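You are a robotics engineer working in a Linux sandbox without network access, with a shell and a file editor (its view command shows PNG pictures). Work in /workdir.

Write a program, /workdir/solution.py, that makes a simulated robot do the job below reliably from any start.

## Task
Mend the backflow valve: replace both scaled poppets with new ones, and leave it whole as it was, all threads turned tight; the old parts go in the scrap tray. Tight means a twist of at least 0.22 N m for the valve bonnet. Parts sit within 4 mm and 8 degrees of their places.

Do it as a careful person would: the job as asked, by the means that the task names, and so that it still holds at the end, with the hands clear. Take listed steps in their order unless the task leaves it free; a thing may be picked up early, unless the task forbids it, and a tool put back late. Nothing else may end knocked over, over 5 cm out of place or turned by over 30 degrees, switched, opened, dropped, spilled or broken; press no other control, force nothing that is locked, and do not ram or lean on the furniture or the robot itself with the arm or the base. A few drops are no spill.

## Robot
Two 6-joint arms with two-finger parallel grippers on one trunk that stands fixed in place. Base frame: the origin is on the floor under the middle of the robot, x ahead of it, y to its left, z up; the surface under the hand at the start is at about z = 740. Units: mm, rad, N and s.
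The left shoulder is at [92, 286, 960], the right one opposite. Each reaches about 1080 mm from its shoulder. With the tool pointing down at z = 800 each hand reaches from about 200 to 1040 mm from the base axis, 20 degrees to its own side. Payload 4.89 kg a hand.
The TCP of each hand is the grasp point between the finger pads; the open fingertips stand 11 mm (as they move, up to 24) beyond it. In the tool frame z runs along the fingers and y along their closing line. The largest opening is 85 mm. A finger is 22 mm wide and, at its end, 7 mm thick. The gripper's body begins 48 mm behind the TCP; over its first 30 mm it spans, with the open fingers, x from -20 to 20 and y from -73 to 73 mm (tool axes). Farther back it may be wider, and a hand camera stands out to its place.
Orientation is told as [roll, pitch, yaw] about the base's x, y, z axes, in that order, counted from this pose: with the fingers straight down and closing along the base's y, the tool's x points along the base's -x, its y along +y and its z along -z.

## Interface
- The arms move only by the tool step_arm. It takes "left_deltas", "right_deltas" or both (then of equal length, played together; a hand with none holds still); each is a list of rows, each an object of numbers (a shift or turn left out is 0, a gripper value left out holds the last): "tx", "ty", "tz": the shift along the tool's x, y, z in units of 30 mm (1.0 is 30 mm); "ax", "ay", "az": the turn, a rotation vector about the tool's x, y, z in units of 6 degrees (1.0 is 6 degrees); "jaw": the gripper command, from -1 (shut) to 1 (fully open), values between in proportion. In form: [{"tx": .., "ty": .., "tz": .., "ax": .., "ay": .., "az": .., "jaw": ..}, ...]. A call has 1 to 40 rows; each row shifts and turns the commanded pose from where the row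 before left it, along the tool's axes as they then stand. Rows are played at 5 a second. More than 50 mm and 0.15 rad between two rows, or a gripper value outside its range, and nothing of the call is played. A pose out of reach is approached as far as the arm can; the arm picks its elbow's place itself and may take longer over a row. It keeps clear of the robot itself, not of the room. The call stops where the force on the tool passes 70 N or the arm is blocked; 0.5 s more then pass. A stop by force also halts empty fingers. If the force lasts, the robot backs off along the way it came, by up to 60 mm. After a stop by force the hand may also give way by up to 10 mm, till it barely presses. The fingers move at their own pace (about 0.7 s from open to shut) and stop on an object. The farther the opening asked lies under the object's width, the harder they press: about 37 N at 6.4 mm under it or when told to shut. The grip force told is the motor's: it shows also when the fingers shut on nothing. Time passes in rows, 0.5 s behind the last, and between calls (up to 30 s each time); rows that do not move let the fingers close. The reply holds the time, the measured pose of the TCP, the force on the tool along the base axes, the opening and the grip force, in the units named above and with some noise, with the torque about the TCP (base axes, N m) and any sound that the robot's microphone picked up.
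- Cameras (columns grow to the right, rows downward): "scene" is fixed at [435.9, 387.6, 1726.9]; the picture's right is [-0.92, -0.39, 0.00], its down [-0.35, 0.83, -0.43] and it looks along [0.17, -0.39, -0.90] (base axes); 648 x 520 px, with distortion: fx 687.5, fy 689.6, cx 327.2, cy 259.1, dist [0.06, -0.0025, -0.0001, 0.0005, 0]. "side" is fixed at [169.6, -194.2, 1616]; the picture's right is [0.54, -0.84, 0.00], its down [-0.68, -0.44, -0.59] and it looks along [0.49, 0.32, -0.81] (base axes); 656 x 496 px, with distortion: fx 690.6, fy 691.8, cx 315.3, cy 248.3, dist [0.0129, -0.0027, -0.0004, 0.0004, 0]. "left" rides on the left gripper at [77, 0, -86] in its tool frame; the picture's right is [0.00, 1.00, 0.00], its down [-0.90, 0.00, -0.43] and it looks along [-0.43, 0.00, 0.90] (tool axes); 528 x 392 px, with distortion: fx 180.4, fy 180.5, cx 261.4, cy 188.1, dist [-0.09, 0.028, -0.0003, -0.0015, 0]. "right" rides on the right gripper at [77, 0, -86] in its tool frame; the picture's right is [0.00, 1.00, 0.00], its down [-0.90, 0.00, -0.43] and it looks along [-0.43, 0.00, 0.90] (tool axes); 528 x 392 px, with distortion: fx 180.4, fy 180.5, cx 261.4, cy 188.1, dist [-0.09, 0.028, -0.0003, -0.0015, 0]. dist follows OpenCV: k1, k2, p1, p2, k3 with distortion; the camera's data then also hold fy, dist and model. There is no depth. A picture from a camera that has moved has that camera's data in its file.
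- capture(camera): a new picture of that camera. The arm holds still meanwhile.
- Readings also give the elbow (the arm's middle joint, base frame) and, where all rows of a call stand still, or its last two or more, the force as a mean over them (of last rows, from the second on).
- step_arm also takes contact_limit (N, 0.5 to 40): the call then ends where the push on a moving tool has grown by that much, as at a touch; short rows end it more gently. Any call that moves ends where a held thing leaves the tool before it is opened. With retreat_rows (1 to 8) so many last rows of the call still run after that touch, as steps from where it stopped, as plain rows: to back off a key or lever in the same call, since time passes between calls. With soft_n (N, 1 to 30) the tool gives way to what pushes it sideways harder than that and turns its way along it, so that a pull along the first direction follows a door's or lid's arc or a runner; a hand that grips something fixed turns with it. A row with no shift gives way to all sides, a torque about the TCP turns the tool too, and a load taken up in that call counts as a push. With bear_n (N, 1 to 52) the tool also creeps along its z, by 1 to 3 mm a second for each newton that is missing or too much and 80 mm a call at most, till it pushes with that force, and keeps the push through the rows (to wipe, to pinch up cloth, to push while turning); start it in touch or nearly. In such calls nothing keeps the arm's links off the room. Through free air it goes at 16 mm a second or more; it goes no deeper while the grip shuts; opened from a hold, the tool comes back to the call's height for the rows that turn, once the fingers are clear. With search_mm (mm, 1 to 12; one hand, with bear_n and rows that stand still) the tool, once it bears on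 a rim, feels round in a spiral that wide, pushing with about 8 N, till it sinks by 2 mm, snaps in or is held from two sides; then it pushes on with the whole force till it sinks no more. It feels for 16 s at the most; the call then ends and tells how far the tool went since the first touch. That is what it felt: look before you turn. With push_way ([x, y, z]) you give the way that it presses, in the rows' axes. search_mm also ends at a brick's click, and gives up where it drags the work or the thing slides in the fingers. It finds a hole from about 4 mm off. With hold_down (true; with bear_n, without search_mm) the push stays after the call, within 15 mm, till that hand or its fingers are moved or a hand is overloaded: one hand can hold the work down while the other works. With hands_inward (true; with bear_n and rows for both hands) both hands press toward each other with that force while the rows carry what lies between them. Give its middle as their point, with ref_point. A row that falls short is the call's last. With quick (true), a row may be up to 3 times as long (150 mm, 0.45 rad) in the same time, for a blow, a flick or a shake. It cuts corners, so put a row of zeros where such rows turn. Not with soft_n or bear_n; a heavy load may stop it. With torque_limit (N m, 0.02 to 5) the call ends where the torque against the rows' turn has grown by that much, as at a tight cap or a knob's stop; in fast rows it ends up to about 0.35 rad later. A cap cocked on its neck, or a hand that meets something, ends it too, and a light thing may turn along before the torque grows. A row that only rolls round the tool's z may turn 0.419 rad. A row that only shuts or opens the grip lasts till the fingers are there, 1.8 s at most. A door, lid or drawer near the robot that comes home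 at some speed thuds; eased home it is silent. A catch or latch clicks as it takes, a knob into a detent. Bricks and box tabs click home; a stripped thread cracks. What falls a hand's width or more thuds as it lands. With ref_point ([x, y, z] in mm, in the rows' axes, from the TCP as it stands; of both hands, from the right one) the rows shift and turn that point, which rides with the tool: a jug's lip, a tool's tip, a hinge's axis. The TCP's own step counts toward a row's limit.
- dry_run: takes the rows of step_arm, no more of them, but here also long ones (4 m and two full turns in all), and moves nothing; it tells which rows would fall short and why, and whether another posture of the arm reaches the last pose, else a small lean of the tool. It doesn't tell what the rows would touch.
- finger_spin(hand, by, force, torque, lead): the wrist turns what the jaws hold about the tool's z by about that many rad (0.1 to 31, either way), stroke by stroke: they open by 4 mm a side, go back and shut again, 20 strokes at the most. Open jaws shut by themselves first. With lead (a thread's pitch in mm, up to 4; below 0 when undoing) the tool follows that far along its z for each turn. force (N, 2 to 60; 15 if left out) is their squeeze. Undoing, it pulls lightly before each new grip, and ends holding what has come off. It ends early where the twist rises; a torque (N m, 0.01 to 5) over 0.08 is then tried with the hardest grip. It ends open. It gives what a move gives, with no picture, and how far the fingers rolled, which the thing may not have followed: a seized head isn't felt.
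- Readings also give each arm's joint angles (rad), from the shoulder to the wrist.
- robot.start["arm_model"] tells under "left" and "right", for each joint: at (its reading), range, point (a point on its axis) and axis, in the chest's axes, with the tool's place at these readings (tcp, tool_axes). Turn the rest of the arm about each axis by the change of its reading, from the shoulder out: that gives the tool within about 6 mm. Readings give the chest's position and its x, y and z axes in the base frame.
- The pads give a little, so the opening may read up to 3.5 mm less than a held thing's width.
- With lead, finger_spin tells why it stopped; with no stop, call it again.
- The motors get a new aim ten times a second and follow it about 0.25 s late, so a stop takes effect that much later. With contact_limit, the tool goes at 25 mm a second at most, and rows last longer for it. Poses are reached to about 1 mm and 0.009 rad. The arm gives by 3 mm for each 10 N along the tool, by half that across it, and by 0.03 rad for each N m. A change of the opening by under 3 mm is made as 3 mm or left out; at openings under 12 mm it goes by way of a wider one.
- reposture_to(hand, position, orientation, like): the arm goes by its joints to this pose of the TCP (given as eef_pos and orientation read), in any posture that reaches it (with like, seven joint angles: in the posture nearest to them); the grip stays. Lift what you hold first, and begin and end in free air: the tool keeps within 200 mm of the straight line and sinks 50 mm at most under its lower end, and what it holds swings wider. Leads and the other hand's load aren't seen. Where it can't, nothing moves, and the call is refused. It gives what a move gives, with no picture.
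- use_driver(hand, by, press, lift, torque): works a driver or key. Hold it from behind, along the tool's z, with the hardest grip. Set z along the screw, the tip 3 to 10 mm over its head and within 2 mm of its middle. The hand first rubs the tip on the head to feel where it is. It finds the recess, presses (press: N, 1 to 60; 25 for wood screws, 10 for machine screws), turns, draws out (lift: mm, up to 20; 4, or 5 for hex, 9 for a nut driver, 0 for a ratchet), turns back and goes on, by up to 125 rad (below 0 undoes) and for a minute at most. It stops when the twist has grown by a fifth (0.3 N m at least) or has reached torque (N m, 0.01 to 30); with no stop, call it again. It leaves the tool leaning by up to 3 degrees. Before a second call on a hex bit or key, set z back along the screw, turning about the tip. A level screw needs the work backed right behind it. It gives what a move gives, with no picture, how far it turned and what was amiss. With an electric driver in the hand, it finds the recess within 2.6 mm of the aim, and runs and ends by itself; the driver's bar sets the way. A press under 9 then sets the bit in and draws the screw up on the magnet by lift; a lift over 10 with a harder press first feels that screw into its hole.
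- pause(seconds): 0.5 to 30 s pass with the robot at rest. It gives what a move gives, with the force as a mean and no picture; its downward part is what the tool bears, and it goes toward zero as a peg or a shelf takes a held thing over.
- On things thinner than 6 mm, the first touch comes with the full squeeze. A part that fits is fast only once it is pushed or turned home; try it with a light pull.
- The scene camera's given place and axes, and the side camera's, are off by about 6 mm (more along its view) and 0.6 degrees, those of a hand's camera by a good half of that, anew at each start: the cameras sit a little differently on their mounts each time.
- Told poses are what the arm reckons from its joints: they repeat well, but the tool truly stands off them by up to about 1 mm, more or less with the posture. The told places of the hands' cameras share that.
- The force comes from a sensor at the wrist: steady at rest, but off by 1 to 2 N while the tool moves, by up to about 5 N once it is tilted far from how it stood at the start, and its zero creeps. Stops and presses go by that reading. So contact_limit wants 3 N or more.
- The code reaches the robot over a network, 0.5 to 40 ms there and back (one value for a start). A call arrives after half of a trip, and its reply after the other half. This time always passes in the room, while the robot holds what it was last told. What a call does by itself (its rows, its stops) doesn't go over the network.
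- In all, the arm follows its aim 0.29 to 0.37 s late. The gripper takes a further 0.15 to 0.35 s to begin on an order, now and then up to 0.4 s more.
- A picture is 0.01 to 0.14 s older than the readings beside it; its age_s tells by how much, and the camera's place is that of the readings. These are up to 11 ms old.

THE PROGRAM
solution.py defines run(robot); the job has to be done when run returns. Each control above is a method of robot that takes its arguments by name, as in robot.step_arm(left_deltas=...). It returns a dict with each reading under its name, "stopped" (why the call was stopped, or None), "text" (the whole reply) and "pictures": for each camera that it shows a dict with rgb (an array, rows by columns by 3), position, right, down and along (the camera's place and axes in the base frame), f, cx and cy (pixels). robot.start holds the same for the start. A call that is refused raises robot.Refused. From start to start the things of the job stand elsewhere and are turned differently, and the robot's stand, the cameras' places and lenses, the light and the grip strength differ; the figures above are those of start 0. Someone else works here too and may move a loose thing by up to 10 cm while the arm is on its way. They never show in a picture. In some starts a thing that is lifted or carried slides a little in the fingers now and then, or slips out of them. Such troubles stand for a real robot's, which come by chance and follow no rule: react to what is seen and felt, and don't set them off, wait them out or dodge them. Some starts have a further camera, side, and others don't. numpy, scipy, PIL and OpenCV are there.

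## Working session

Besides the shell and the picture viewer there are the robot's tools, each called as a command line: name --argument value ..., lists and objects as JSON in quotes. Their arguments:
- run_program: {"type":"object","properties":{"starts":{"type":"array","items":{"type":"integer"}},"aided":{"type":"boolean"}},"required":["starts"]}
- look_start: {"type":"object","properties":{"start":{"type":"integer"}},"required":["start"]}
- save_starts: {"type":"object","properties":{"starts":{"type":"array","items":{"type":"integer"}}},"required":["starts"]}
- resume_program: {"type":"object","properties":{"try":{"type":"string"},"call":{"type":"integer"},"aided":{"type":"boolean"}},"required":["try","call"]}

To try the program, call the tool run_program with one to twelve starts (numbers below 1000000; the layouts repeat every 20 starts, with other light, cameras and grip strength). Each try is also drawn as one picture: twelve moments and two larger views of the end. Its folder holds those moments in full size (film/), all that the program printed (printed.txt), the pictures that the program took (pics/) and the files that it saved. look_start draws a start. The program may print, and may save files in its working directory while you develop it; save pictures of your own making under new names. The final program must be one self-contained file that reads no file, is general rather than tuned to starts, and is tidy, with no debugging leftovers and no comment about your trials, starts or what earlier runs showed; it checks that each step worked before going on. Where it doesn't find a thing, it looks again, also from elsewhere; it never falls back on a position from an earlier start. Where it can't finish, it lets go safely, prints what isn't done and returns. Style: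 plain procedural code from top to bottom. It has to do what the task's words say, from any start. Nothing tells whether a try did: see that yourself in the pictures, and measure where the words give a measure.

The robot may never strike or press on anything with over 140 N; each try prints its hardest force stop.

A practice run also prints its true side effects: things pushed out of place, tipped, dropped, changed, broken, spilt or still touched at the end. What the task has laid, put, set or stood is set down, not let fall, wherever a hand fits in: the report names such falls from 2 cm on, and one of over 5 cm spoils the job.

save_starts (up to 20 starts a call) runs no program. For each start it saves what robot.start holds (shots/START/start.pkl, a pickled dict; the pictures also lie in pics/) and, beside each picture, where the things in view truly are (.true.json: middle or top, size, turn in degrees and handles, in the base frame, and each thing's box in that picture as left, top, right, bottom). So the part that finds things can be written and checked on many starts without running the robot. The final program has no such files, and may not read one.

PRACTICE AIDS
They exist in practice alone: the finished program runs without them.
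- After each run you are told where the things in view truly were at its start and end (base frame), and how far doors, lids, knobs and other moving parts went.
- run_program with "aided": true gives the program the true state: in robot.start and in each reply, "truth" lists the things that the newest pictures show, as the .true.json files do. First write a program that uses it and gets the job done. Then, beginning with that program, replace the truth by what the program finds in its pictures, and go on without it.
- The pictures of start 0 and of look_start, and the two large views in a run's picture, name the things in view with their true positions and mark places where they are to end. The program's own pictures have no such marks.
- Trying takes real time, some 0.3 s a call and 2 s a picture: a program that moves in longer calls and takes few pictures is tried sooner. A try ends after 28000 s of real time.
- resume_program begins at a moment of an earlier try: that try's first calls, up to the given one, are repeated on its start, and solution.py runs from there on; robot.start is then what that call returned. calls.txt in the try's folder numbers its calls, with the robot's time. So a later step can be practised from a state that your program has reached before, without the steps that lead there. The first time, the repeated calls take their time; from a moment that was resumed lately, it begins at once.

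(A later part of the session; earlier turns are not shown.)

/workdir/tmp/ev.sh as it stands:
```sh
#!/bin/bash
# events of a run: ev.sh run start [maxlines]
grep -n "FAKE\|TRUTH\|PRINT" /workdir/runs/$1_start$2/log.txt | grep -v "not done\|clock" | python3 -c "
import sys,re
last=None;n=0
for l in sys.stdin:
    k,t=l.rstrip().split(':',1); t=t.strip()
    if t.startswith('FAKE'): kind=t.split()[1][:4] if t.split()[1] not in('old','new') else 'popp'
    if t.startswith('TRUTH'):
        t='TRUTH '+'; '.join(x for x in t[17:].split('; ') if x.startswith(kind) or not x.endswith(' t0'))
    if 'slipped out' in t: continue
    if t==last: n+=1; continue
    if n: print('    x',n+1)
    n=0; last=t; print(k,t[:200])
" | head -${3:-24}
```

```bash
cd /workdir; sed -n 830,1240p tmp/main.py
```

```text
    inverted = q[4] == np.pi
    point = placed([0, 0, 9 if inverted else spec['lying'][1]], q)
    opening = 70 if inverted else spec['width'] + 22
    azimuth = np.pi / 2 * SIDE[hand] if inverted else wrap(q[3])
    grasps = [(0, azimuth, 0.96, point, opening)] if may_lean and 0.8 < abs(azimuth) < 2.0 else []
    grasps += [(1, yaw, 0.0, point, opening) for yaw in (azimuth, wrap(azimuth + np.pi))]
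    grasps += [(12, wrap(azimuth + np.pi / 2, np.pi), 0.0, placed([0, 0, spec['height'] / 2], q), min(spec['height'] + 22, 85))]
    choices = []
    for rank, yaw, lean, point, opening in grasps:
        R = down(yaw, lean)
        depth = min(16, (point[2] - TABLE - 4 - 11 * np.sin(lean)) / np.cos(lean))
        p = point + (depth - 22) * R[:, 2]
        crowd = crowding(p, R, opening, tops) + crowding(p + [0, 0, 30], R, opening, tops)
        if abs(yaw) < 2.0 and (not lean or (not crowd and in_reach(hand, ([*p[:2], CARRY], R), (p, R)))):
            choices.append((crowd + rank + 50 * part.setdefault('failed', []).count(rank), rank, yaw, lean, p, opening))
    _, rank, yaw, lean, p, opening = min(choices, key=lambda c: c[0])
    part['failed'].append(rank)
    travel(hand, p[:2], yaw=yaw, opening=opening)
    move(hand, [*p[:2], CARRY], down(yaw, lean))
    move(hand, p + [0, 0, 65])
    if reach_down(hand, p, opening) > 18:
        raise Trouble('the fingers met something beside the fallen %s' % part['kind'])
    try_lifting(hand, part)
    part['failed'] = []
    rise(hand)
    return yaw, lean


def stand_up(hand, part, view):
    """Turn a fallen part a quarter turn toward upright, or first lay it crosswise where there is room for that."""
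    azimuth, tilt = part['q'][3:5]
    yaw, lean = take_fallen(hand, part, view, True)
    if lean:
        put_on_table(hand, np.pi / 2 * np.sign(yaw), -min(tilt - lean, 0.78))
    else:
        put_on_table(hand, min((wrap(yaw - azimuth + side * np.pi / 2) for side in (1, -1)), key=lambda a: abs(a - yaw)))


def take_off_valve(part):
    """If the part has fallen on the valve's plate, lift it off as it lies and put it on the table."""
    spec = KINDS[part['kind']]
    sightings = [(view, fallen_on_valve(view, before, part['kind'])) for view, before in zip(valve_views(), S['bare valve'])]
    sightings = [(view, patch) for view, patch in sightings if patch is not None]
    if not sightings:
        return
    view, patch = max(sightings, key=lambda s: s[1].sum())
    points = ground(view, np.argwhere(patch)[:, ::-1], TABLE + 6 + spec['width'] / 2)[:, :2]
    centre = points.mean(0)
    tops = np.maximum(heights() * ~grow(S['plate'], 12), S['valve tops'])
    choices = []
    for yaw in np.arange(-6, 7) * np.pi / 12:
        extent = np.ptp(points @ [-np.sin(yaw), np.cos(yaw)])
        opening = min(max(extent, spec['width']) + 20, 85)
        choices.append((6 * crowding(np.r_[centre, TABLE + 35], down(yaw), opening, tops) + extent + abs(yaw), yaw, opening))
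    _, yaw, opening = min(choices)
    print('the %s lies on the valve: lifting it off' % part['kind'])
    travel('left', centre, TABLE + 150, yaw, opening)
    reach_down('left', np.r_[centre, TABLE + TIPS + 2], opening)
    part['q'] = upright(centre, TABLE + 3)
    try_lifting('left', part)
    put_on_table('left', yaw)


def take_from_table(part):
    kind, spec = part['kind'], KINDS[part['kind']]
    if part.pop('dropped', False):
        take_off_valve(part)
    for _ in range(6):
        view = locate(part)
        if view is None:
            part['in valve'] = part['dropped'] = True
            raise Trouble('the %s is not on the table' % kind)
        hand, q = view['camera'], part['q']
        if q[4] == 0:
            break
        print('the %s has fallen over' % kind)
        if kind == 'old poppet':
            return take_fallen(hand, part, view, False)
        stand_up(hand, part, view)
    else:
        raise Trouble('the %s does not stand' % kind)
    tops = heights_round(view, part)
    yaws = wrap(q[3], FLAT) + FLAT * np.arange(-1, 2) if kind == 'bonnet' else np.arange(-3, 4) * np.pi / 6
    yaw = min(yaws, key=lambda a: abs(a) + crowding(q[:3] + [0, 0, spec['hold']], down(a), spec['opening'], tops))
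    if abs(yaw) > 0.7:
        twist(hand, yaw - yaw_of(hand))
    move(hand, q[:3] + [0, 0, spec['height'] + 45], down(yaw), spec['opening'])
    close, fit = refine([look(hand)], spec['shape'], q, free_entries(kind, q))
    if fit < 0.45 or np.linalg.norm(close[:2] - q[:2]) > 5:
        raise Trouble('the %s is no longer where it was' % kind)
    part['q'] = close
    R = down(yaw + (wrap(close[3] - yaw, FLAT) if kind == 'bonnet' else 0))
    if move(hand, close[:3] + [0, 0, spec['hold']], R, touch=6) and pose(hand)[0][2] > TABLE + spec['hold'] + 4:
        raise Trouble('the fingers met something beside the %s' % kind)
    last, fit = refine([look(hand)], spec['shape'], close, [0, 1])
    if fit < 0.3 or np.linalg.norm(last[:2] - close[:2]) > 2.5:
        raise Trouble('the %s is no longer between the fingers' % kind)
    grasp(hand, part, spec['width'])


def take_from_valve(part):
    hand, spec = 'left', KINDS[part['kind']]
    xy = S['chambers'][part['chamber']]
    part['q'] = upright(xy, TABLE + spec['seat'])
    travel(hand, xy, TABLE + 150, opening=spec['opening'])
    part['in valve'] = False
    if move(hand, [*xy, part['q'][2] + spec['hold']], touch=6):
        raise Trouble('the fingers met something over the chamber')
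    grasp(hand, part, spec['width'])


def put_in_tray(hand):
    part = S['held']['part']
    for view in viewpoints(S['tray'] + [45, 0], hand):
        tray = find_tray(view)
        if tray and (view['camera'] != hand or np.linalg.norm(tray[0] - S['tray']) > 30):
            S['tray'] = tray[0]
            travel(hand, S['tray'] + [45, 0])
            tray = find_tray(look(hand))
        if tray:
            break
    else:
        raise Unfinished('the scrap tray was not found')
    floor = np.r_[tray[1], TABLE + 4]
    p = holding_pose(floor, down())
    travel(hand, p[:2], p[2] + 32)
    view = look(hand)
    if shows(view, coloured(view, RED), floor, 26) < 0.8:
        raise Trouble('the tray is no longer under the hand')
    if not move(hand, p - [0, 0, 8], touch=4) or pose(hand)[0][2] > p[2] + 12:
        raise Trouble("the poppet did not come down on the tray's floor")
    release(hand, upright(floor))
    rise(hand)
    view = look(hand)
    return shows(view, coloured(view, RED), floor, 34) > 0.4


def put_in_valve(hand):
    """Lower the held poppet, spring or retainer to its seat, and check that it is there."""
    part = S['held']['part']
    kind, spec, index = part['kind'], KINDS[part['kind']], part['chamber']
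    chamber = S['chambers'][index]
    p = holding_pose([*(chamber + S['stem'][index]), TABLE + spec['seat']], down())
    travel(hand, p[:2], p[2] + spec['entry'] - spec['seat'])
    move(hand, p + [0, 0, spec['entry'] - spec['seat'] - 4])
    move(hand, p - [0, 0, 5], touch=4)
    if pose(hand)[0][2] > p[2] + 15:
        S['now'] = S['robot'].step_arm(**{hand + '_deltas': [{}] * 3}, bear_n=5, search_mm=3)
        S['aim'][hand] = pose(hand)
        move(hand, pose(hand)[0] + [0, 0, 2])
        move(hand, [*pose(hand)[0][:2], p[2] - 5], touch=4)
    if abs(pose(hand)[0][2] - p[2]) > 3:
        rise(hand)
        put_on_table(hand)
        raise Trouble('the %s did not go home' % kind)
    release(hand, upright(chamber, TABLE + spec['seat']), in_valve=True)
    move(hand, [*chamber, TABLE + 157])
    view = look(hand)
    stem, fit = refine([view], STEM, upright(chamber, TABLE + KINDS['new poppet']['seat']), [0, 1], above=52)
    if kind == 'retainer':
        return shows(view, coloured(view, BLUE), [*chamber, TABLE + 104], 13) > 0.3
    if fit > 0.45 and np.linalg.norm(stem[:2] - chamber) < 3:
        S['stem'][index] = stem[:2] - chamber
    return shows(view, coloured(view, WHITE), [*(chamber + S['stem'][index]), TABLE + 110], 4) > 0.5


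# ---------------------------------------------------------------- the bonnets' threads

def feel_bonnet(chamber):
    """The level of the foot of the bonnet on this chamber, felt at its top with shut fingers, or None."""
    travel('left', chamber, TABLE + 165, opening=0)
    touched = move('left', [*chamber, TABLE + 116 + TIPS], touch=4)
    level = pose('left')[0][2] - TIPS - KINDS['bonnet']['height']
    move('left', [*chamber, TABLE + 165])
    return level if touched else None


def shut_on_hexagon():
    width = jaws('left', 0)
    if abs(width - KINDS['bonnet']['width']) > 2 or np.hypot(*S['now']['left_contact_force'][:2]) > 20:
        jaws('left', KINDS['bonnet']['opening'])
        raise Trouble('the fingers do not lie on the flats of the bonnet')


def flats_back(way, angle=0.0):
    """The turn, by angle and whole flats, that leaves the wrist most room for a stroke this way (+1 undoes)."""
    low, high = wrist_room('left')
    return angle + FLAT * (np.ceil((low - angle) / FLAT) if way > 0 else np.floor((high - angle) / FLAT))


def grip_bonnet(part, level, way):
    """Come down round the hexagon of the bonnet on its neck, with the wrist wound back."""
    chamber = S['chambers'][part['chamber']]
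    q = see_cap(chamber, level, [0])
    if np.linalg.norm(q[:2] - chamber) < 3:
        q[:2] = chamber
    move('left', [*q[:2], level + 100], opening=KINDS['bonnet']['opening'])
    turn = flats_back(way, q[3] - yaw_of('left'))
    yaw = yaw_of('left') + turn
    twist('left', turn)
    if move('left', [*q[:2], level + KINDS['bonnet']['hold']], down(yaw), touch=8):
        raise Trouble('the fingers met the top of the bonnet')
    shut_on_hexagon()


def wind_back(way):
    """Let go of the hexagon, turn back by whole flats and take it again."""
    jaws('left', KINDS['bonnet']['opening'])
    twist('left', flats_back(way))
    shut_on_hexagon()


def stroke(angle, limit, per_row=0.41):
    """Turn the gripped bonnet along its thread; tell whether the torque reached the limit."""
    stopped = twist('left', angle, PITCH * angle / (2 * np.pi), per_row, torque_limit=limit)
    if abs(S['now']['left_grip_width'] - KINDS['bonnet']['width']) > 2:
        jaws('left', KINDS['bonnet']['opening'])
        raise Trouble('the fingers slipped round the hexagon')
    return stopped


def see_askew(chamber):
    """The pose of a bonnet that hangs on this neck at any tilt, or None."""
    views = close_views(chamber, (np.pi / 2, -np.pi / 2))
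    shape = [points + [0, 0, 12] for points in KINDS['bonnet']['shape']]        # it tips about a point under its foot
    starts = [np.r_[chamber, TABLE + KINDS['bonnet']['seat'] - 11, azimuth, tilt, spin] for tilt in (0.1, 0.38, 0.66)
              for azimuth in np.arange(-np.pi, np.pi, 0.25 / tilt) for spin in (0, FLAT / 2)]
    rough = sorted((refine(views, shape, q, [3, 4, 5], reaches=(8, 4)) for q in starts), key=lambda r: -r[1])
    q, fit = max((refine(views, shape, q, list(range(6)), reaches=(6, 4, 3, 2, 1.5)) for q, _ in rough[:8]), key=lambda r: r[1])
    return np.r_[placed([0, 0, 12], q), q[3:]] if fit > 0.6 else None


def take_askew(part):
    """Take a bonnet that hangs askew on its neck, and swing it upright with the parts that are caught in it."""
    spec, chamber = KINDS['bonnet'], S['chambers'][part['chamber']]
    q = see_askew(chamber)
    if q is None:
        part['in valve'] = False
        raise Trouble('the bonnet is not on its neck')
    tilt = q[4] * np.array([-np.sin(q[3]), np.cos(q[3]), 0])
    low, high = yaw_of('left') + np.array(wrist_room('left'))
    yaws = [yaw for yaw in wrap(q[3] + q[5], FLAT) + FLAT * np.arange(-3, 4) if low + 0.4 < yaw < high - 0.4]
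    yaw = max(yaws, key=lambda a: q[4] * np.cos(a - q[3]) - 0.02 * abs(a))      # the camera on the high side
    travel('left', placed([0, 0, 58], q)[:2], yaw=yaw, opening=spec['opening'] + 4)
    home = np.r_[chamber, max(TABLE + spec['seat'] + 8, q[2])]
    for lean in abs(q[4]) * np.array([0, -0.5, -1]):
        grip = [0, 0, spec['hold'] - 10] - 10 * down(yaw, lean)[:, 2]
        turns = [(share, Rot.from_rotvec((1 - share) * tilt).as_matrix()) for share in np.linspace(0, 1, 5)]
        swing = [(q[:3] + share * (home - q[:3]) + T @ grip, T @ down(yaw, lean)) for share, T in turns]
        p, R = swing[0]
        if in_reach('left', (p - 55 * R[:, 2], R), *swing):
            break
    move('left', p - 55 * R[:, 2], R)
    if move('left', p, touch=6):
        move('left', p - 55 * R[:, 2])
        raise Trouble('the fingers met something beside the bonnet')
    part['q'] = q
    grasp('left', part, spec['width'])
    if any(move('left', p, R, touch=20) for p, R in swing[1:]) or lean:
        move('left', S['aim']['left'][0] - [0, 0, 12], touch=5)
        release('left', q, in_valve=True)
        move('left', S['aim']['left'][0] - 45 * S['aim']['left'][1][:, 2])
        raise Trouble('the bonnet hung askew and has been set back on its neck')


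def unscrew(part):
    """Undo the bonnet stroke by stroke, till a light pull lifts it."""
    level = feel_bonnet(S['chambers'][part['chamber']])
    if level is None or level > TABLE + KINDS['bonnet']['seat'] + 3:
        return take_askew(part)
    loose = level > part.setdefault('tight level', level) + 1
    grip_bonnet(part, level, 1)
    for count in range(9):
        p = S['aim']['left'][0]
        if not move('left', p + [0, 0, 8], touch=10):
            break
        move('left', p)
        if wrist_room('left')[1] < 1:
            wind_back(1)
        stroke(wrist_room('left')[1], 0.35 if count or loose else 3)
    else:
        jaws('left', KINDS['bonnet']['opening'])
        raise Trouble('the bonnet does not come off')
    p = pose('left')[0]
    part.update({'q': upright(p, p[2] - KINDS['bonnet']['hold'], yaw_of('left')), 'in valve': False})
    grasp('left', part)


def screw_on(hand):
    """Set the held bonnet on its neck, feel that it sits true, turn it home and prove it tight."""
    part, spec = S['held']['part'], KINDS['bonnet']
    chamber = S['chambers'][part['chamber']]
    p = holding_pose([*chamber, TABLE + spec['seat']], down())
    travel(hand, p[:2], p[2] + spec['entry'] - spec['seat'])
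    move(hand, p - [0, 0, 8], touch=5)
    if pose(hand)[0][2] > p[2] + 12:
        rise(hand)
        put_on_table(hand)
        raise Trouble('the bonnet did not come down on its neck')
    release(hand, upright(chamber, TABLE + spec['seat']), in_valve=True)
    level = feel_bonnet(chamber)
    if level is None or level > part['tight level'] + 3 * PITCH + 1.5:
        raise Trouble('the bonnet does not sit true on its neck')
    grip_bonnet(part, level, -1)
    to_go, torque = 2 * np.pi * (level - part['tight level']) / PITCH, 0.0
    for _ in range(14):
        if wrist_room(hand)[0] > -0.5:
            wind_back(-1)
        yaw, room = yaw_of(hand), wrist_room(hand)[0]
        if to_go > 2:
            stopped = stroke(max(room, 1.5 - to_go), 0.25)
        else:
            stopped = stroke(max(room, -1.5), 0.5, per_row=0.04)
        to_go += yaw_of(hand) - yaw
        if stopped and to_go > 2 * np.pi:
            break
        if stopped:
            twist(hand, -0.02)
            to_go, torque = 0.0, S['now'][hand + '_torque'][2]
            if torque > TIGHT:
                break
    jaws(hand, spec['opening'])
    level = feel_bonnet(chamber)
    if torque < TIGHT or level is None or level > part['tight level'] + 1.2:
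        raise Trouble('the bonnet did not turn home')
    print('bonnet %d is tight at %.2f N m' % (part['chamber'] + 1, torque))
    return True


# ---------------------------------------------------------------- the job

def transfer(part, put):
    """Take the part from wherever it is and put it away, beginning again after any mishap.

    The left hand does the work; the right one only brings it what lies too far off.
    """
    for _ in range(10):
        try:
            if not S['held']:
                if not part['in valve']:
                    take_from_table(part)
                elif part['kind'] == 'bonnet':
                    unscrew(part)
                else:
                    take_from_valve(part)
            if S['held']['hand'] == 'right':
                put_on_table('right')
            elif put('left'):
                return
            else:
                print('the %s is not seen in its place' % part['kind'])
        except Trouble as trouble:
            print(trouble)
    raise Unfinished('the %s of chamber %d could not be handled' % (part['kind'], part['chamber'] + 1))


def prepare():
    """Find everything and measure the valve before it is opened."""
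    scene, (centre, along) = survey()
    poppets = [q for q in find(scene, 'new poppet') if q[4] == 0]
    poppets += [upright(centre - along * (200 + 100 * k)) for k in range(2)]
    for kind in KINDS:
        for index in (0, 1):
            S['parts'].append({'kind': kind, 'chamber': index, 'in valve': kind != 'new poppet', 'q': poppets[index]})
    calibrate('left')
    measure_chambers(centre, along)
    S['bare valve'] = valve_views()
    for part in S['parts']:
        if part['kind'] == 'new poppet' and locate(part) is None:
            raise Unfinished('a new poppet was not found')


def leave():
    """Set down whatever is held and take the hands away."""
    try:
        if S['held']:
            put_on_table(S['held']['hand'])
        if S['working']:
            rest(S['working'])
    except (Trouble, S['robot'].Refused) as trouble:
        print('while clearing the hands:', trouble)


def run(robot):
    S.clear()
    S.update({'robot': robot, 'now': robot.start, 'held': None, 'working': None, 'mapped': False, 'leftmost': REST['left'][1],
              'mount': {}, 'parts': [], 'stem': [np.zeros(2), np.zeros(2)],
              'busy': np.ones(MAP_X.shape, bool), 'large': np.zeros(MAP_X.shape, bool), 'necks': np.zeros(MAP_X.shape, bool),
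              'fixed cameras': [camera for camera in robot.start['pictures'] if camera not in SIDE]})
    S['aim'] = {hand: pose(hand) for hand in SIDE}
    S['wanted'] = {hand: down() for hand in SIDE}
    steps = [('bonnet', put_on_table), ('retainer', put_on_table), ('spring', put_on_table), ('old poppet', put_in_tray),
             ('new poppet', put_in_valve), ('spring', put_in_valve), ('retainer', put_in_valve), ('bonnet', screw_on)]
    left_to_do = [(kind, index, put) for kind, put in steps for index in (0, 1)]
    try:
        prepare()
        while left_to_do:
            kind, index, put = left_to_do[0]
            transfer(next(p for p in S['parts'] if p['kind'] == kind and p['chamber'] == index), put)
            left_to_do.pop(0)
        print('the valve is mended')
    except (Unfinished, Trouble, robot.Refused) as reason:
        print('stopped:', reason)
        print('not done:', '; '.join('%s %d: %s' % (kind, index + 1, put.__name__.replace('_', ' ')) for kind, index, put in left_to_do))
    leave()
```

```bash
cd /workdir; cat tmp/tail.py; echo ------; cat tmp/tort.py; echo -----; cat tmp/drop.py
```

```text
# ================================================================ DEV
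import pickle, traceback, time
DEV = {'n': 0, 'log': None, 'truth': None}
np.set_printoptions(suppress=True, precision=1, linewidth=200)


def log(*a):
    if DEV['log'] is None:
        DEV['log'] = open('log.txt', 'w')
    print(*a, file=DEV['log'], flush=True)


class Spy:
    def __init__(self, robot):
        self.r = robot
        self.start = robot.start
        self.Refused = robot.Refused
        self.calls = 0

    def __getattr__(self, name):
        def call(**kw):
            r = getattr(self.r, name)(**kw)
            self.calls += 1
            who = '>'.join(f.name for f in traceback.extract_stack()[:-1] if f.name in NAMES)
            if name == 'capture':
                DEV['n'] += 1
                pic = dict(r['pictures'][kw['camera']]); pic['rgb'] = cv2.imencode('.png', pic['rgb'])[1]
                tag = who.split('>')[-1]
                pickle.dump({'pic': pic, 'state': {k: v for k, v in S['now'].items() if k != 'pictures'}, 'truth': r.get('truth'), 'cam': kw['camera'], 'who': who,
                             'mount': dict(S['mount']), 'held': S['held'], 'valve': S.get('valve')}, open('s%03d_%s.pkl' % (DEV['n'], tag), 'wb'))
                DEV['truth'] = r.get('truth')
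                log('#%d' % self.calls, 'PIC', DEV['n'], kw['camera'], who)
            elif name == 'dry_run':
                log('#%d' % self.calls, 'DRY', r['text'][:100])
            else:
                h = 'right' if 'right_deltas' in kw else 'left'
                t = [l for l in r['text'].split('\n') if not l.startswith(('left_', 'right_', 'chest', 'clock')) and 'joints allow' not in l]
                log('#%d' % self.calls, who[-40:], h[0], r['clock'], 'p', r[h + '_eef_pos'], 'o', r[h + '_orientation'], 'j', r[h + '_joint angles'][6], 'F', r[h + '_contact_force'], 'T', r[h + '_torque'][2], 'w', r[h + '_grip_width'], '|',
                    ' / '.join(t).replace('the commanded pose now lies on', '..').replace('the force on the tool changed by as much as was asked', 'touch')[:160])
            return r
        return call


NAMES = {'survey', 'calibrate', 'measure_chambers', 'see_cap', 'locate', 'put_on_table', 'stand_up', 'take_from_table', 'take_from_valve', 'put_in_tray', 'put_in_valve',
         'grip_bonnet', 'feel_bonnet', 'stroke', 'wind_back', 'unscrew', 'screw_on', 'take_askew', 'take_fallen', 'try_lifting', 'take_off_valve', 'valve_views', 'leave', 'rest', 'grasp', 'release', 'travel', 'lose'}
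TN = {'bonnet': 'valve bonnet', 'retainer': 'spring retainer', 'spring': 'valve spring', 'new poppet': 'poppet', 'old poppet': 'scaled poppet'}


def near(kind, xy):
    c = [t for t in DEV['truth'] or [] if t['name'] == TN[kind]]
    if not c:
        return ''
    t = min(c, key=lambda t: np.linalg.norm(np.array(t['centre'][:2]) - xy[:2]))
    return 'truth-d %s z %s tilt %s yaw %s' % (np.array(t['centre'][:2]) - xy[:2], t['centre'][2], t['tilt'], t['yaw'])


def spy(name, after):
    f = globals()[name]

    def g(*a, **k):
        r = f(*a, **k)
        after(r, *a, **k)
        return r
    g.__name__ = name
    globals()[name] = g


spy('sighting', lambda q, view, part: log('   SIGHT', part['kind'], part['chamber'], None if q is None else (q[:3], np.degrees(q[3:]), near(part['kind'], middle(part['kind'], q)))))
spy('see_cap', lambda r, *a: log('   CAP', r[:3], np.degrees(r[3]).round(1), near('bonnet', r)))
spy('feel_bonnet', lambda r, c: log('   FEEL', r))
spy('survey', lambda r: log('   SURVEY', r[1][0], S['tray'], S['leftmost']))
spy('calibrate', lambda r, hand: log('   MOUNT', hand, S['mount'][hand]))
spy('measure_chambers', lambda r, *a: log('   CHAMBERS', np.array(S['chambers']).round(2).tolist()))
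spy('refine', lambda r, views, shape, q, free, above=-1, reaches=None: log('   fit', r[0][:3], np.degrees(r[0][3:]), round(r[1], 2)) if traceback.extract_stack()[-3].name in ('take_from_table', 'put_in_valve', 'see_cap') or free == list(range(6)) else None)
spy('shows', lambda r, *a: log('   shows', round(float(r), 2)))
spy('match_marks', lambda r, *a: log('   marks', len(r)))
spy('put_in_valve', lambda r, hand: log('   INVALVE', r, S['stem']))
spy('grasp', lambda r, hand, part, e=None: log('   GRASP', part['kind'], part['chamber'], S['held']['width'], S['held']['points'].mean(0)))
_run = run
_print = print


def print(*a, **k):
    _print(*([str(x)[:100] for x in a] if a[0] == 'not done:' else a), **k)
    if 'file' not in k:
        log('PRINT', *a)


def short(*a, **k):
    print(*[str(x)[:150] for x in a], **k)


def run(robot):
    t0 = time.process_time()
    try:
        _run(Spy(robot))
    except Exception:
        print(traceback.format_exc()[-900:])
    print('clock', S['now']['clock'], 'cpu', round(time.process_time() - t0), 'pics', DEV['n'])


def truth(tag, names=('bonnet', 'retainer', 'spring', 'poppet'), radius=130):
    r = S['robot'].r.capture(camera='left'); S['robot'].calls += 1
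    c = np.mean(S['chambers'], 0)
    out = ['%s %s t%d' % (t['name'].split()[-1][:4], np.round(np.array(t['centre']) - [*c, 740]).astype(int).tolist(), t['tilt']) for t in r.get('truth', [])
           if any(k in t['name'] for k in names) and np.linalg.norm(np.array(t['centre'][:2]) - c) < radius]
    log('   TRUTH', tag, '; '.join(out))
------


# practice only: tip parts over to exercise the recovery code
RNG = np.random.default_rng(int(time.time() * 1000) % 100000)
MODE = {}


def dropper(hand):
    if MODE.pop('armed', None) is None:
        return put_on_table(hand)
    held = S['held']; kind = held['part']['kind']
    c = np.mean(S['chambers'], 0)
    if MODE['where'] == 'plate':
        side = RNG.choice([-1, 1])
        r = {'bonnet': 52, 'new poppet': 44}.get(kind, 40)
        xy = c + [side * r, RNG.choice([-1, 1]) * RNG.uniform(70, 120) if side < 0 else RNG.uniform(-120, 120)]
        R = down(0, RNG.uniform(-0.3, 0.3)); z = TABLE + RNG.uniform(20, 60); yaw = 0
    else:
        yaw = RNG.uniform(-1.8, 1.8)
        xy = free_spot(hand, down()) + RNG.uniform(-25, 25, 2)
        R = down(yaw, RNG.choice([-1, 1]) * RNG.uniform(0.45, 0.7)); z = TABLE + RNG.uniform(40, 70)
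    p = holding_pose([*xy, z], R)
    travel(hand, p[:2], yaw=yaw)
    move(hand, [*p[:2], CARRY], R)
    move(hand, p, touch=6)
    jaws(hand, min(85, held['width'] + 25))
    S['held'] = None; rise(hand); S['held'] = held
    log('   FAKE', kind, MODE['where'], np.round(xy - c))
    try:
        lose(hand)
    finally:
        truth('after drop', radius=500)


def _run(robot):
    S.clear()
    S.update({'robot': robot, 'now': robot.start, 'held': None, 'working': None, 'mapped': False, 'leftmost': REST['left'][1],
              'mount': {}, 'parts': [], 'stem': [np.zeros(2), np.zeros(2)],
              'busy': np.ones(MAP_X.shape, bool), 'large': np.zeros(MAP_X.shape, bool), 'necks': np.zeros(MAP_X.shape, bool),
              'fixed cameras': [camera for camera in robot.start['pictures'] if camera not in SIDE]})
    S['aim'] = {hand: pose(hand) for hand in SIDE}
    S['wanted'] = {hand: down() for hand in SIDE}
    prepare()
    parts = {p['kind']: p for p in S['parts'] if p['chamber'] == 0}
    for kind in ('bonnet', 'retainer', 'spring'):
        transfer(parts[kind], put_on_table)
    result = []
    for kind, where in PLAN:
        if kind not in parts:
            continue
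        MODE.update(armed=True, where=where)
        t0 = S['now']['clock']
        try:
            transfer(parts[kind], dropper)
            result.append('%s/%s %d' % (kind[:5], where[0], S['now']['clock'] - t0))
        except Unfinished as e:
            result.append('%s/%s FAILED' % (kind[:5], where[0]))
            log('PRINT stopped:', e)
            del parts[kind]
            if S['held']:
                break
    _print(', '.join(result))
    leave()


def print(*a, **k):
    if 'file' in k:
        return _print(*a, **k)
    log('PRINT', *a)
    if 'Traceback' in str(a[0]) or 'Error' in str(a[0]):
        _print(*a)


PLAN = [('bonnet', 'table'), ('spring', 'table'), ('bonnet', 'table'), ('new poppet', 'table'), ('spring', 'plate'), ('retainer', 'plate'), ('bonnet', 'plate')]
-----


# practice only: let go at random moments to exercise the recovery code
RNG = np.random.default_rng(int(time.time() * 1000) % 100000)
DROP = {'left': 0, 'total': 0}
_play, _transfer = play, transfer


def transfer(part, put):
    DROP['left'] = 1
    log('== TRANSFER', part['kind'], part['chamber'], put.__name__)
    _transfer(part, put)


def play(hand, rows, p1, R1, follow=0.0, **options):
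    held = S['held']
    p0, R0 = S['aim'][hand]
    names = [f.name for f in traceback.extract_stack()]
    if held and held['hand'] == hand and not options and DROP['left'] and 'travel' in names and len(rows) > 2 and np.linalg.norm(p1 - p0) > 20:
        kind = held['part']['kind']
        over = at_cells(S['plate'], np.array([p0[:2], p1[:2]]))
        lift = p1[2] - p0[2] > 20
        chance = CHANCE(kind, over.any(), lift)
        if RNG.random() < chance:
            DROP['left'] -= 1; DROP['total'] += 1
            rows = [dict(r) for r in rows]
            if lift:
                k = int(RNG.integers(0, 2))
                a = RNG.uniform(0, 2 * np.pi); m = RNG.uniform(0, 5) / 30
                rows[k].update(tx=rows[k]['tx'] + m * np.cos(a), ty=rows[k]['ty'] + m * np.sin(a), ay=RNG.uniform(-0.7, 0.7))
            else:
                k = int(RNG.integers(0, max(1, len(rows) - 2))) if not over.any() else (0 if over[0] else max(0, len(rows) - 2 - int(RNG.integers(0, 3))))
            rows[k]['jaw'] = (held['width'] + 20) / 42.5 - 1
            S['now'] = S['robot'].step_arm(**{hand + '_deltas': rows[:k + 4]})
            S['aim'][hand] = pose(hand)
            log('   FAKE', kind, 'lift' if lift else 'carry', 'valve' if over.any() else 'table', k, np.round(pose(hand)[0] - [*np.mean(S['chambers'], 0), 740]))
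            try:
                lose(hand)
            finally:
                truth('after drop', radius=400)
    return _play(hand, rows, p1, R1, follow, **options)


def CHANCE(kind, over, lift):
    if over:
        return 0.6 if kind == 'bonnet' else 0.2
    return 0.06


def print(*a, **k):
    if 'file' in k:
        return _print(*a, **k)
    log('PRINT', *a)
    if a[0] in ('stopped:', 'clock', 'the valve is mended') or 'Traceback' in str(a[0]) or 'Error' in str(a[0]):
        _print(*a, 'drops', DROP['total'])
```

```bash
cd /workdir; for s in 1 6; do echo "=== $s"; tmp/ev.sh 020 $s 70; done
```

```text
=== 1
201 FAKE bonnet table [-177.  -40.]
203 TRUTH bonn [0, 39, 91] t0; bonn [-204, -19, 29] t0
249 FAKE spring table [-213.  -29.]
251 TRUTH spri [-217, -32, 20] t0
296 FAKE bonnet table [-196.   -9.]
298 TRUTH bonn [0, 39, 91] t0; bonn [-179, -35, 29] t0
376 FAKE new poppet table [-229.  -10.]
378 TRUTH popp [-90, -34, 34] t0; popp [-188, 70, 11] t100; popp [0, -39, 78] t0
387 PRINT the new poppet has fallen over
395 PRINT what the fingers hold does not lift
403 PRINT the new poppet has fallen over
412 PRINT the fingers did not close on the new poppet
418 PRINT the new poppet has fallen over
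427 PRINT the fingers did not close on the new poppet
433 PRINT the new poppet has fallen over
445 PRINT the arm was stopped: stopped in row 3 (left hand): the held thing left the tool; the commanded pose is now the measured one
464 PRINT the new poppet has fallen over
473 PRINT what the fingers hold does not lift
555 PRINT the new poppet is not on the table
656 PRINT the spring is not on the table
664 PRINT the fingers did not close on the spring
750 PRINT the spring is not on the table
758 PRINT the fingers did not close on the spring
841 PRINT the spring is not on the table
849 PRINT the fingers did not close on the spring
929 PRINT the spring is not on the table
937 PRINT the fingers did not close on the spring
1020 PRINT the spring is not on the table
1028 PRINT the fingers did not close on the spring
1029 PRINT stopped: the spring of chamber 1 could not be handled
1050 FAKE retainer plate [ 40. -48.]
1052 TRUTH 
1059 PRINT the fingers did not close on the retainer
1114 FAKE bonnet plate [ 52. 106.]
1116 TRUTH popp [-151, 128, 11] t99; reta [-151, -87, 6] t180; bonn [0, 39, 91] t0; bonn [94, 28, 23] t99
1130 PRINT the bonnet has fallen over
    x 3
1190 PRINT the fingers met something beside the fallen bonnet
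1197 PRINT the bonnet has fallen over
    x 3
1256 PRINT the fingers met something beside the fallen bonnet
1263 PRINT the bonnet has fallen over
    x 3
1322 PRINT the fingers met something beside the fallen bonnet
1329 PRINT the bonnet has fallen over
    x 2
1363 PRINT the fingers met something beside the fallen bonnet
1370 PRINT the bonnet has fallen over
    x 2
1404 PRINT the fingers met something beside the fallen bonnet
1411 PRINT the bonnet has fallen over
    x 3
1470 PRINT the fingers met something beside the fallen bonnet
1477 PRINT the bonnet has fallen over
    x 3
1536 PRINT the fingers met something beside the fallen bonnet
1543 PRINT the bonnet has fallen over
    x 3
1602 PRINT the fingers met something beside the fallen bonnet
1609 PRINT the bonnet has fallen over
    x 3
1668 PRINT the fingers met something beside the fallen bonnet
1669 PRINT stopped: the bonnet of chamber 1 could not be handled
=== 6
200 FAKE bonnet table [-92. 124.]
202 TRUTH bonn [0, 39, 91] t0; bonn [-105, 152, 29] t0
258 FAKE spring table [-121.  113.]
260 TRUTH spri [-125, 149, 10] t90
275 PRINT the spring has fallen over
    x 2
310 PRINT the fingers did not close on the spring
317 PRINT the spring has fallen over
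    x 6
473 PRINT the spring does not stand
478 PRINT the spring has fallen over
    x 6
624 PRINT the spring does not stand
639 PRINT the spring has fallen over
    x 6
830 PRINT the spring does not stand
856 PRINT the spring has fallen over
    x 6
1008 PRINT the spring does not stand
1013 PRINT the spring has fallen over
    x 6
1169 PRINT the spring does not stand
1174 PRINT the spring has fallen over
    x 3
1303 FAKE bonnet table [-161.  115.]
1305 TRUTH spri [-219, 95, 20] t180; bonn [0, 39, 91] t0; bonn [-170, 132, 29] t0
1354 FAKE new poppet table [-140.  135.]
1356 TRUTH popp [-125, 52, 11] t100; popp [-7, -281, 34] t0; spri [-219, 95, 20] t180; popp [0, -39, 78] t0
1368 PRINT the new poppet has fallen over
1377 PRINT the fingers did not close on the new poppet
1383 PRINT the new poppet has fallen over
1456 PRINT the new poppet is not on the table
1495 FAKE spring plate [-40.  77.]
1497 TRUTH spri [-68, 72, 13] t99
1504 PRINT the spring lies on the valve: lifting it off
    x 2
1547 PRINT the spring is no longer where it was
1570 PRINT the spring has fallen over
    x 6
1731 PRINT the spring does not stand
1736 PRINT the spring has fallen over
1803 FAKE retainer plate [ 40. -30.]
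1805 TRUTH reta [68, -16, 6] t0
1812 PRINT the fingers did not close on the retainer
1819 PRINT the retainer lies on the valve: lifting it off
```

```bash
cd /workdir; sed -n 376,480p runs/020_start1/log.txt | cut -c1-230
```

```text
   FAKE new poppet table [-229.  -10.]
#301 lose l 439.7 p [355.4, -106.2, 939.1] o [0.004, -0.002, 1.105] j 1.941 F [0.1, 0.5, -0.6] T -0.01 w 36.9 | 
   TRUTH after drop popp [-90, -34, 34] t0; popp [-188, 70, 11] t100; spri [-188, 137, 20] t0; reta [-236, 64, 6] t0; bonn [0, 39, 91] t0; bonn [-147, 49, 29] t0; popp [0, -39, 78] t0
PRINT the new poppet slipped out of the fingers
#303 take_from_table>locate>travel l 441.0 p [355.5, -106.1, 938.5] o [0.002, -0.002, -0.002] j 0.834 F [-0.1, 0.1, -0.3] T -0.01 w 36.9 | 
#304 take_from_table>locate>travel l 441.9 p [355.5, -106.1, 938.6] o [0.002, -0.002, 0.0] j 0.836 F [-0.4, 0.2, -0.3] T -0.01 w 36.9 | 
#305 PIC 65 left take_from_table>locate
   SIGHT new poppet 0 (array([398.3, -21.6, 757.1]), array([63. , 99.1, 30. ]), 'truth-d [ -6.6 -13.3] z 751.0 tilt 100 yaw 108.0')
#306 take_from_table>locate>travel l 443.9 p [413.4, 8.5, 939.5] o [0.002, -0.002, 0.0] j 0.613 F [-0.2, -0.2, -0.6] T -0.01 w 36.9 | 
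#307 PIC 66 left take_from_table>locate
   SIGHT new poppet 0 (array([392. , -35.2, 757.1]), array([62.5, 99.1, 30. ]), 'truth-d [-0.5  0.4] z 751.0 tilt 100 yaw 108.0')
PRINT the new poppet has fallen over
#308 e_from_table>stand_up>take_fallen>travel l 446.1 p [407.6, -5.1, 939.5] o [0.003, -0.002, -0.478] j 0.162 F [0.1, 0.5, -0.3] T -0.01 w 84.9 | 
#309 take_from_table>stand_up>take_fallen l 446.9 p [407.6, -5.1, 939.5] o [0.003, -0.002, -0.478] j 0.162 F [0.3, 0.3, -0.3] T -0.01 w 84.9 | 
#310 take_from_table>stand_up>take_fallen l 448.6 p [407.2, -5.6, 830.4] o [-0.003, 0.0, -0.478] j 0.159 F [-0.1, 0.2, 0.0] T 0.01 w 84.9 | 
#311 take_from_table>stand_up>take_fallen l 452.6 p [407.4, -5.7, 766.4] o [-0.003, 0.0, -0.478] j 0.161 F [-0.1, 0.5, 0.1] T 0.01 w 84.9 | 
#312 e>stand_up>take_fallen>try_lifting>grasp l 454.7 p [407.9, -10.0, 777.9] o [0.008, -0.01, -0.48] j 0.169 F [-7.3, -9.5, 30.4] T 0.06 w 38.1 | 
   GRASP new poppet 0 38.1 [  0.1 -14.7  12.4]
#313 stand_up>take_fallen>try_lifting>release l 457.1 p [408.0, -10.3, 780.6] o [0.023, -0.009, -0.48] j 0.176 F [-0.3, 0.2, 0.1] T 0.01 w 54.9 | 
PRINT what the fingers hold does not lift
#314 take_from_table>locate>travel l 458.9 p [407.8, -5.1, 940.4] o [0.0, -0.002, -0.48] j 0.159 F [0.0, 0.1, -0.6] T -0.01 w 54.9 | 
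#315 take_from_table>locate>travel l 460.3 p [407.8, -5.2, 940.3] o [0.0, 0.0, -0.001] j 0.639 F [-0.1, 0.3, -0.8] T -0.02 w 54.9 | 
#316 PIC 67 left take_from_table>locate
   SIGHT new poppet 0 (array([403.6, -16. , 757.1]), array([61.4, 99.1, 30. ]), 'truth-d [-0.6 -0.5] z 751.0 tilt 99 yaw 11.0')
#317 take_from_table>locate>travel l 461.8 p [419.5, 13.8, 940.3] o [0.0, 0.0, -0.003] j 0.593 F [-0.3, -0.1, -0.1] T 0.0 w 54.9 | 
#318 PIC 68 left take_from_table>locate
   SIGHT new poppet 0 (array([403.6, -16.2, 757.1]), array([61.3, 99.1, 30. ]), 'truth-d [-0.7 -0.2] z 751.0 tilt 99 yaw 11.0')
PRINT the new poppet has fallen over
#319 e_from_table>stand_up>take_fallen>travel l 463.2 p [419.4, 13.7, 940.3] o [0.002, -0.002, 1.078] j 1.677 F [-0.2, 0.0, -0.6] T 0.0 w 54.9 | 
#320 e_from_table>stand_up>take_fallen>travel l 464.6 p [423.4, 19.5, 940.4] o [0.002, -0.002, 1.07] j 1.655 F [-0.3, 0.1, -0.3] T 0.01 w 33.9 | 
#321 take_from_table>stand_up>take_fallen l 465.5 p [423.7, 20.2, 939.3] o [0.002, -0.002, 1.07] j 1.653 F [-0.1, -0.3, -0.4] T 0.01 w 33.9 | 
#322 take_from_table>stand_up>take_fallen l 467.1 p [423.4, 20.0, 830.8] o [0.002, -0.002, 1.07] j 1.653 F [0.0, 0.1, 0.3] T 0.01 w 33.9 | 
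#323 take_from_table>stand_up>take_fallen l 471.0 p [423.5, 19.8, 776.7] o [0.0, 0.0, 1.07] j 1.653 F [-0.1, 0.1, 0.5] T 0.01 w 33.9 | stopped in row 17 (left hand): touch; .. the row's line, as far along as the tool got
#324 take_from_table>stand_up>take_fallen l 471.9 p [423.5, 19.8, 780.4] o [0.002, -0.002, 1.07] j 1.653 F [-0.3, 0.1, -0.4] T -0.02 w 33.9 | 
#325 e>stand_up>take_fallen>try_lifting>grasp l 473.3 p [423.4, 19.9, 781.4] o [0.0, 0.0, 1.07] j 1.653 F [0.1, 0.3, 1.7] T -0.02 w 0.0 | 
#326 e>stand_up>take_fallen>try_lifting>grasp l 474.7 p [423.5, 19.8, 780.5] o [0.0, 0.0, 1.07] j 1.653 F [0.0, 0.4, -0.2] T 0.0 w 34.8 | 
PRINT the fingers did not close on the new poppet
#327 take_from_table>locate>travel l 476.6 p [423.0, 20.4, 940.2] o [0.0, 0.0, 1.07] j 1.653 F [0.0, 0.1, -0.7] T -0.02 w 34.8 | 
#328 take_from_table>locate>travel l 477.8 p [423.1, 20.1, 939.7] o [0.0, 0.0, -0.005] j 0.578 F [0.1, 0.2, -0.6] T 0.0 w 34.8 | 
#329 take_from_table>locate>travel l 478.7 p [419.4, 13.0, 939.9] o [0.0, 0.0, -0.002] j 0.597 F [0.0, 0.3, -0.3] T 0.0 w 34.8 | 
#330 PIC 69 left take_from_table>locate
   SIGHT new poppet 0 (array([407.2, -18.3, 757.1]), array([63.7, 99.1, 30. ]), 'truth-d [-0.1  0.2] z 751.0 tilt 100 yaw -8.0')
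PRINT the new poppet has fallen over
#331 e_from_table>stand_up>take_fallen>travel l 480.1 p [419.5, 13.0, 939.9] o [0.002, 0.0, 1.115] j 1.712 F [0.0, 0.2, -0.3] T -0.01 w 34.8 | 
#332 e_from_table>stand_up>take_fallen>travel l 480.9 p [425.2, 19.2, 939.9] o [0.0, 0.0, 1.111] j 1.695 F [0.1, -0.1, -0.4] T -0.01 w 34.8 | 
#333 take_from_table>stand_up>take_fallen l 481.8 p [425.9, 18.8, 939.9] o [0.0, 0.0, 1.111] j 1.693 F [0.1, -0.1, -0.4] T -0.01 w 34.8 | 
#334 take_from_table>stand_up>take_fallen l 483.4 p [425.7, 18.7, 830.8] o [0.002, 0.0, 1.111] j 1.695 F [-0.2, 0.0, 0.0] T 0.0 w 34.8 | 
#335 take_from_table>stand_up>take_fallen l 487.3 p [425.2, 18.9, 776.3] o [0.0, -0.002, 1.111] j 1.695 F [-0.1, 0.5, -0.2] T 0.01 w 34.8 | stopped in row 17 (left hand): touch; .. the row's line, as far along as the tool got
#336 take_from_table>stand_up>take_fallen l 488.1 p [425.2, 19.1, 780.6] o [0.0, 0.0, 1.111] j 1.695 F [0.0, -0.2, -0.4] T -0.01 w 34.8 | 
#337 e>stand_up>take_fallen>try_lifting>grasp l 489.8 p [425.2, 19.0, 781.3] o [0.0, 0.0, 1.111] j 1.695 F [0.7, 0.1, 1.9] T 0.0 w 0.0 | 
#338 e>stand_up>take_fallen>try_lifting>grasp l 491.2 p [425.1, 19.0, 780.4] o [0.0, 0.0, 1.111] j 1.695 F [-0.3, 0.0, -0.3] T 0.01 w 34.8 | 
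PRINT the fingers did not close on the new poppet
#339 take_from_table>locate>travel l 493.1 p [425.4, 19.0, 939.9] o [0.0, 0.0, 1.111] j 1.695 F [-0.2, 0.2, -0.6] T -0.02 w 34.8 | 
#340 take_from_table>locate>travel l 494.4 p [425.4, 18.9, 940.0] o [0.0, 0.0, 0.003] j 0.586 F [0.1, 0.4, -0.7] T -0.01 w 34.8 | 
#341 take_from_table>locate>travel l 495.3 p [421.9, 11.9, 940.2] o [0.0, 0.0, 0.003] j 0.6 F [0.2, 0.3, -0.8] T -0.01 w 34.8 | 
#342 PIC 70 left take_from_table>locate
   SIGHT new poppet 0 (array([386.4,  -4.9, 757.1]), array([48.9, 99.1, 30. ]), 'truth-d [-0.4 -0.4] z 751.0 tilt 100 yaw 133.0')
PRINT the new poppet has fallen over
#343 e_from_table>stand_up>take_fallen>travel l 496.5 p [422.2, 12.1, 940.3] o [-0.002, 0.0, -0.721] j -0.126 F [0.2, 0.6, -0.5] T 0.0 w 34.8 | 
#344 e_from_table>stand_up>take_fallen>travel l 498.4 p [408.6, 20.4, 940.2] o [-0.002, 0.0, -0.712] j -0.115 F [0.3, 0.1, -0.4] T -0.01 w 85.2 | 
#345 take_from_table>stand_up>take_fallen l 499.2 p [408.6, 20.4, 940.2] o [-0.002, 0.0, -0.712] j -0.115 F [0.4, 0.3, -0.1] T -0.01 w 85.2 | 
#346 take_from_table>stand_up>take_fallen l 500.9 p [408.4, 20.6, 831.2] o [-0.002, 0.0, -0.714] j -0.115 F [0.1, -0.3, -0.3] T 0.0 w 85.2 | 
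#347 take_from_table>stand_up>take_fallen l 504.9 p [408.9, 20.4, 767.2] o [-0.002, -0.002, -0.714] j -0.115 F [-0.2, 0.2, -0.4] T 0.01 w 85.2 | 
#348 e>stand_up>take_fallen>try_lifting>grasp l 507.0 p [407.6, 17.1, 775.3] o [0.011, -0.007, -0.718] j -0.11 F [-7.1, -6.5, 20.1] T 0.05 w 48.9 | 
   GRASP new poppet 0 48.9 [  0.4 -14.7  13.2]
#349 m_table>stand_up>take_fallen>try_lifting l 507.7 p [408.7, 15.6, 778.9] o [0.021, -0.014, -0.719] j -0.105 F [-2.8, -3.9, 9.7] T -0.02 w 34.8 | stopped in row 1 (left hand): touch; .. the row's line, as far along as the tool 
#350 le>stand_up>take_fallen>try_lifting>lose l 511.3 p [407.7, 15.2, 780.8] o [0.019, -0.015, -0.723] j -0.106 F [-4.7, -5.7, 12.7] T -0.01 w 29.7 | 
PRINT the new poppet slipped out of the fingers
#351 take_from_table>locate>travel l 512.3 p [407.0, 16.7, 855.0] o [0.012, -0.012, -0.721] j -0.11 F [0.3, 0.0, -0.9] T -0.01 w 0.0 | stopped in row 3 (left hand): the held thing left the tool; the commanded pose is now the measu
PRINT the arm was stopped: stopped in row 3 (left hand): the held thing left the tool; the commanded pose is now the measured one
#352 take_from_table>locate>travel l 513.7 p [406.8, 16.8, 940.0] o [0.005, -0.004, -0.721] j -0.113 F [0.1, 0.2, -0.8] T -0.01 w 0.0 | 
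#353 take_from_table>locate>travel l 514.8 p [406.8, 16.6, 939.9] o [0.003, 0.0, 0.004] j 0.611 F [-0.1, 0.3, -0.8] T 0.0 w 0.0 | 
#354 take_from_table>locate>travel l 515.6 p [408.6, 15.2, 940.1] o [0.004, 0.0, 0.0] j 0.607 F [-0.4, 0.2, -0.5] T -0.01 w 0.0 | 
#355 PIC 71 left take_from_table>locate
   SIGHT new poppet 0 (array([403.6,  12.8, 757.1]), array([47.7, 99.1, 30. ]), 'truth-d [-0.2  0.4] z 751.0 tilt 100 yaw 128.0')
#356 take_from_table>locate>travel l 517.0 p [425.9, 37.4, 940.5] o [0.0, 0.0, 0.0] j 0.552 F [-0.4, -0.4, -0.6] T 0.0 w 0.0 | 
#357 PIC 72 left take_from_table>locate
   SIGHT new poppet 0 None
#358 take_from_table>locate>travel l 518.8 p [408.8, 15.8, 1049.8] o [0.0, 0.0, 0.0] j 0.606 F [-0.1, 0.0, -1.0] T -0.01 w 0.0 | 
#359 PIC 73 left take_from_table>locate
   SIGHT new poppet 0 None
#360 take_from_table>locate>rest l 520.2 p [388.6, 16.1, 1049.8] o [0.0, 0.0, 0.0] j 0.628 F [0.3, 0.6, -0.3] T 0.0 w 0.0 | 
#361 take_from_table>locate>rest l 523.0 p [430.0, 390.3, 1049.3] o [0.0, 0.0, 0.0] j -0.29 F [-0.2, -0.1, -0.6] T 0.0 w 0.0 | 
#362 PIC 74 scene take_from_table>locate
   SIGHT new poppet 0 (array([421.2,  15.9, 757.1]), array([47.6, 99.1, 30. ]), 'truth-d [-17.8  -2.7] z 751.0 tilt 100 yaw 128.0')
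#363 take_from_table>locate>travel l 526.2 p [443.9, 41.0, 940.3] o [0.0, 0.0, 0.0] j 0.527 F [-0.4, 0.5, -0.8] T 0.0 w 0.0 | 
#364 PIC 75 left take_from_table>locate
   SIGHT new poppet 0 (array([403.9,  12.6, 757.1]), array([48. , 99.1, 30. ]), 'truth-d [-0.4  0.5] z 751.0 tilt 100 yaw 128.0')
PRINT the new poppet has fallen over
#365 e_from_table>stand_up>take_fallen>travel l 527.6 p [444.0, 41.2, 940.3] o [0.0, 0.0, -0.735] j -0.208 F [-0.1, 0.3, -0.5] T 0.0 w 0.0 | 
#366 e_from_table>stand_up>take_fallen>travel l 528.9 p [426.4, 37.8, 939.5] o [0.0, -0.002, -0.737] j -0.185 F [0.1, 0.7, -0.3] T 0.0 w 85.2 | 
#367 take_from_table>stand_up>take_fallen l 529.7 p [426.4, 37.8, 939.7] o [0.0, -0.002, -0.737] j -0.185 F [0.2, 0.6, -0.6] T 0.01 w 85.2 | 
#368 take_from_table>stand_up>take_fallen l 531.3 p [425.8, 37.8, 830.9] o [0.0, -0.002, -0.737] j -0.185 F [-0.2, 0.0, -0.2] T 0.01 w 85.2 | 
#369 take_from_table>stand_up>take_fallen l 535.4 p [425.9, 37.5, 766.9] o [0.0, -0.002, -0.737] j -0.185 F [-0.2, 0.2, -0.5] T 0.02 w 85.2 | 
#370 e>stand_up>take_fallen>try_lifting>grasp l 537.7 p [425.7, 33.6, 776.3] o [0.012, -0.009, -0.737] j -0.175 F [-8.1, -10.5, 23.8] T -0.07 w 43.5 | 
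   GRASP new poppet 0 43.5 [ -0.4 -14.7  12.8]
#371 stand_up>take_fallen>try_lifting>release l 541.1 p [425.3, 31.7, 782.7] o [0.026, -0.009, -0.742] j -0.169 F [-0.1, 0.2, -0.5] T -0.02 w 61.2 | 
PRINT what the fingers hold does not lift
#372 take_from_table>locate>travel l 542.9 p [426.2, 37.8, 940.5] o [-0.002, 0.0, -0.731] j -0.182 F [0.1, -0.1, -0.8] T -0.02 w 61.2 | 
#373 take_from_table>locate>travel l 544.0 p [426.2, 37.7, 940.4] o [-0.002, 0.0, 0.0] j 0.55 F [-0.3, 0.3, -0.9] T -0.02 w 61.2 | 
#374 take_from_table>locate>travel l 544.9 p [426.3, 37.7, 940.5] o [-0.002, 0.0, 0.002] j 0.552 F [-0.2, 0.4, -0.8] T -0.03 w 61.2 | 
#375 PIC 76 left take_from_table>locate
   SIGHT new poppet 0 None
#376 take_from_table>locate>travel l 546.6 p [426.1, 37.8, 1050.4] o [-0.002, 0.0, 0.002] j 0.552 F [-0.6, 0.3, -0.7] T -0.02 w 61.2 | 
#377 PIC 77 left take_from_table>locate
```

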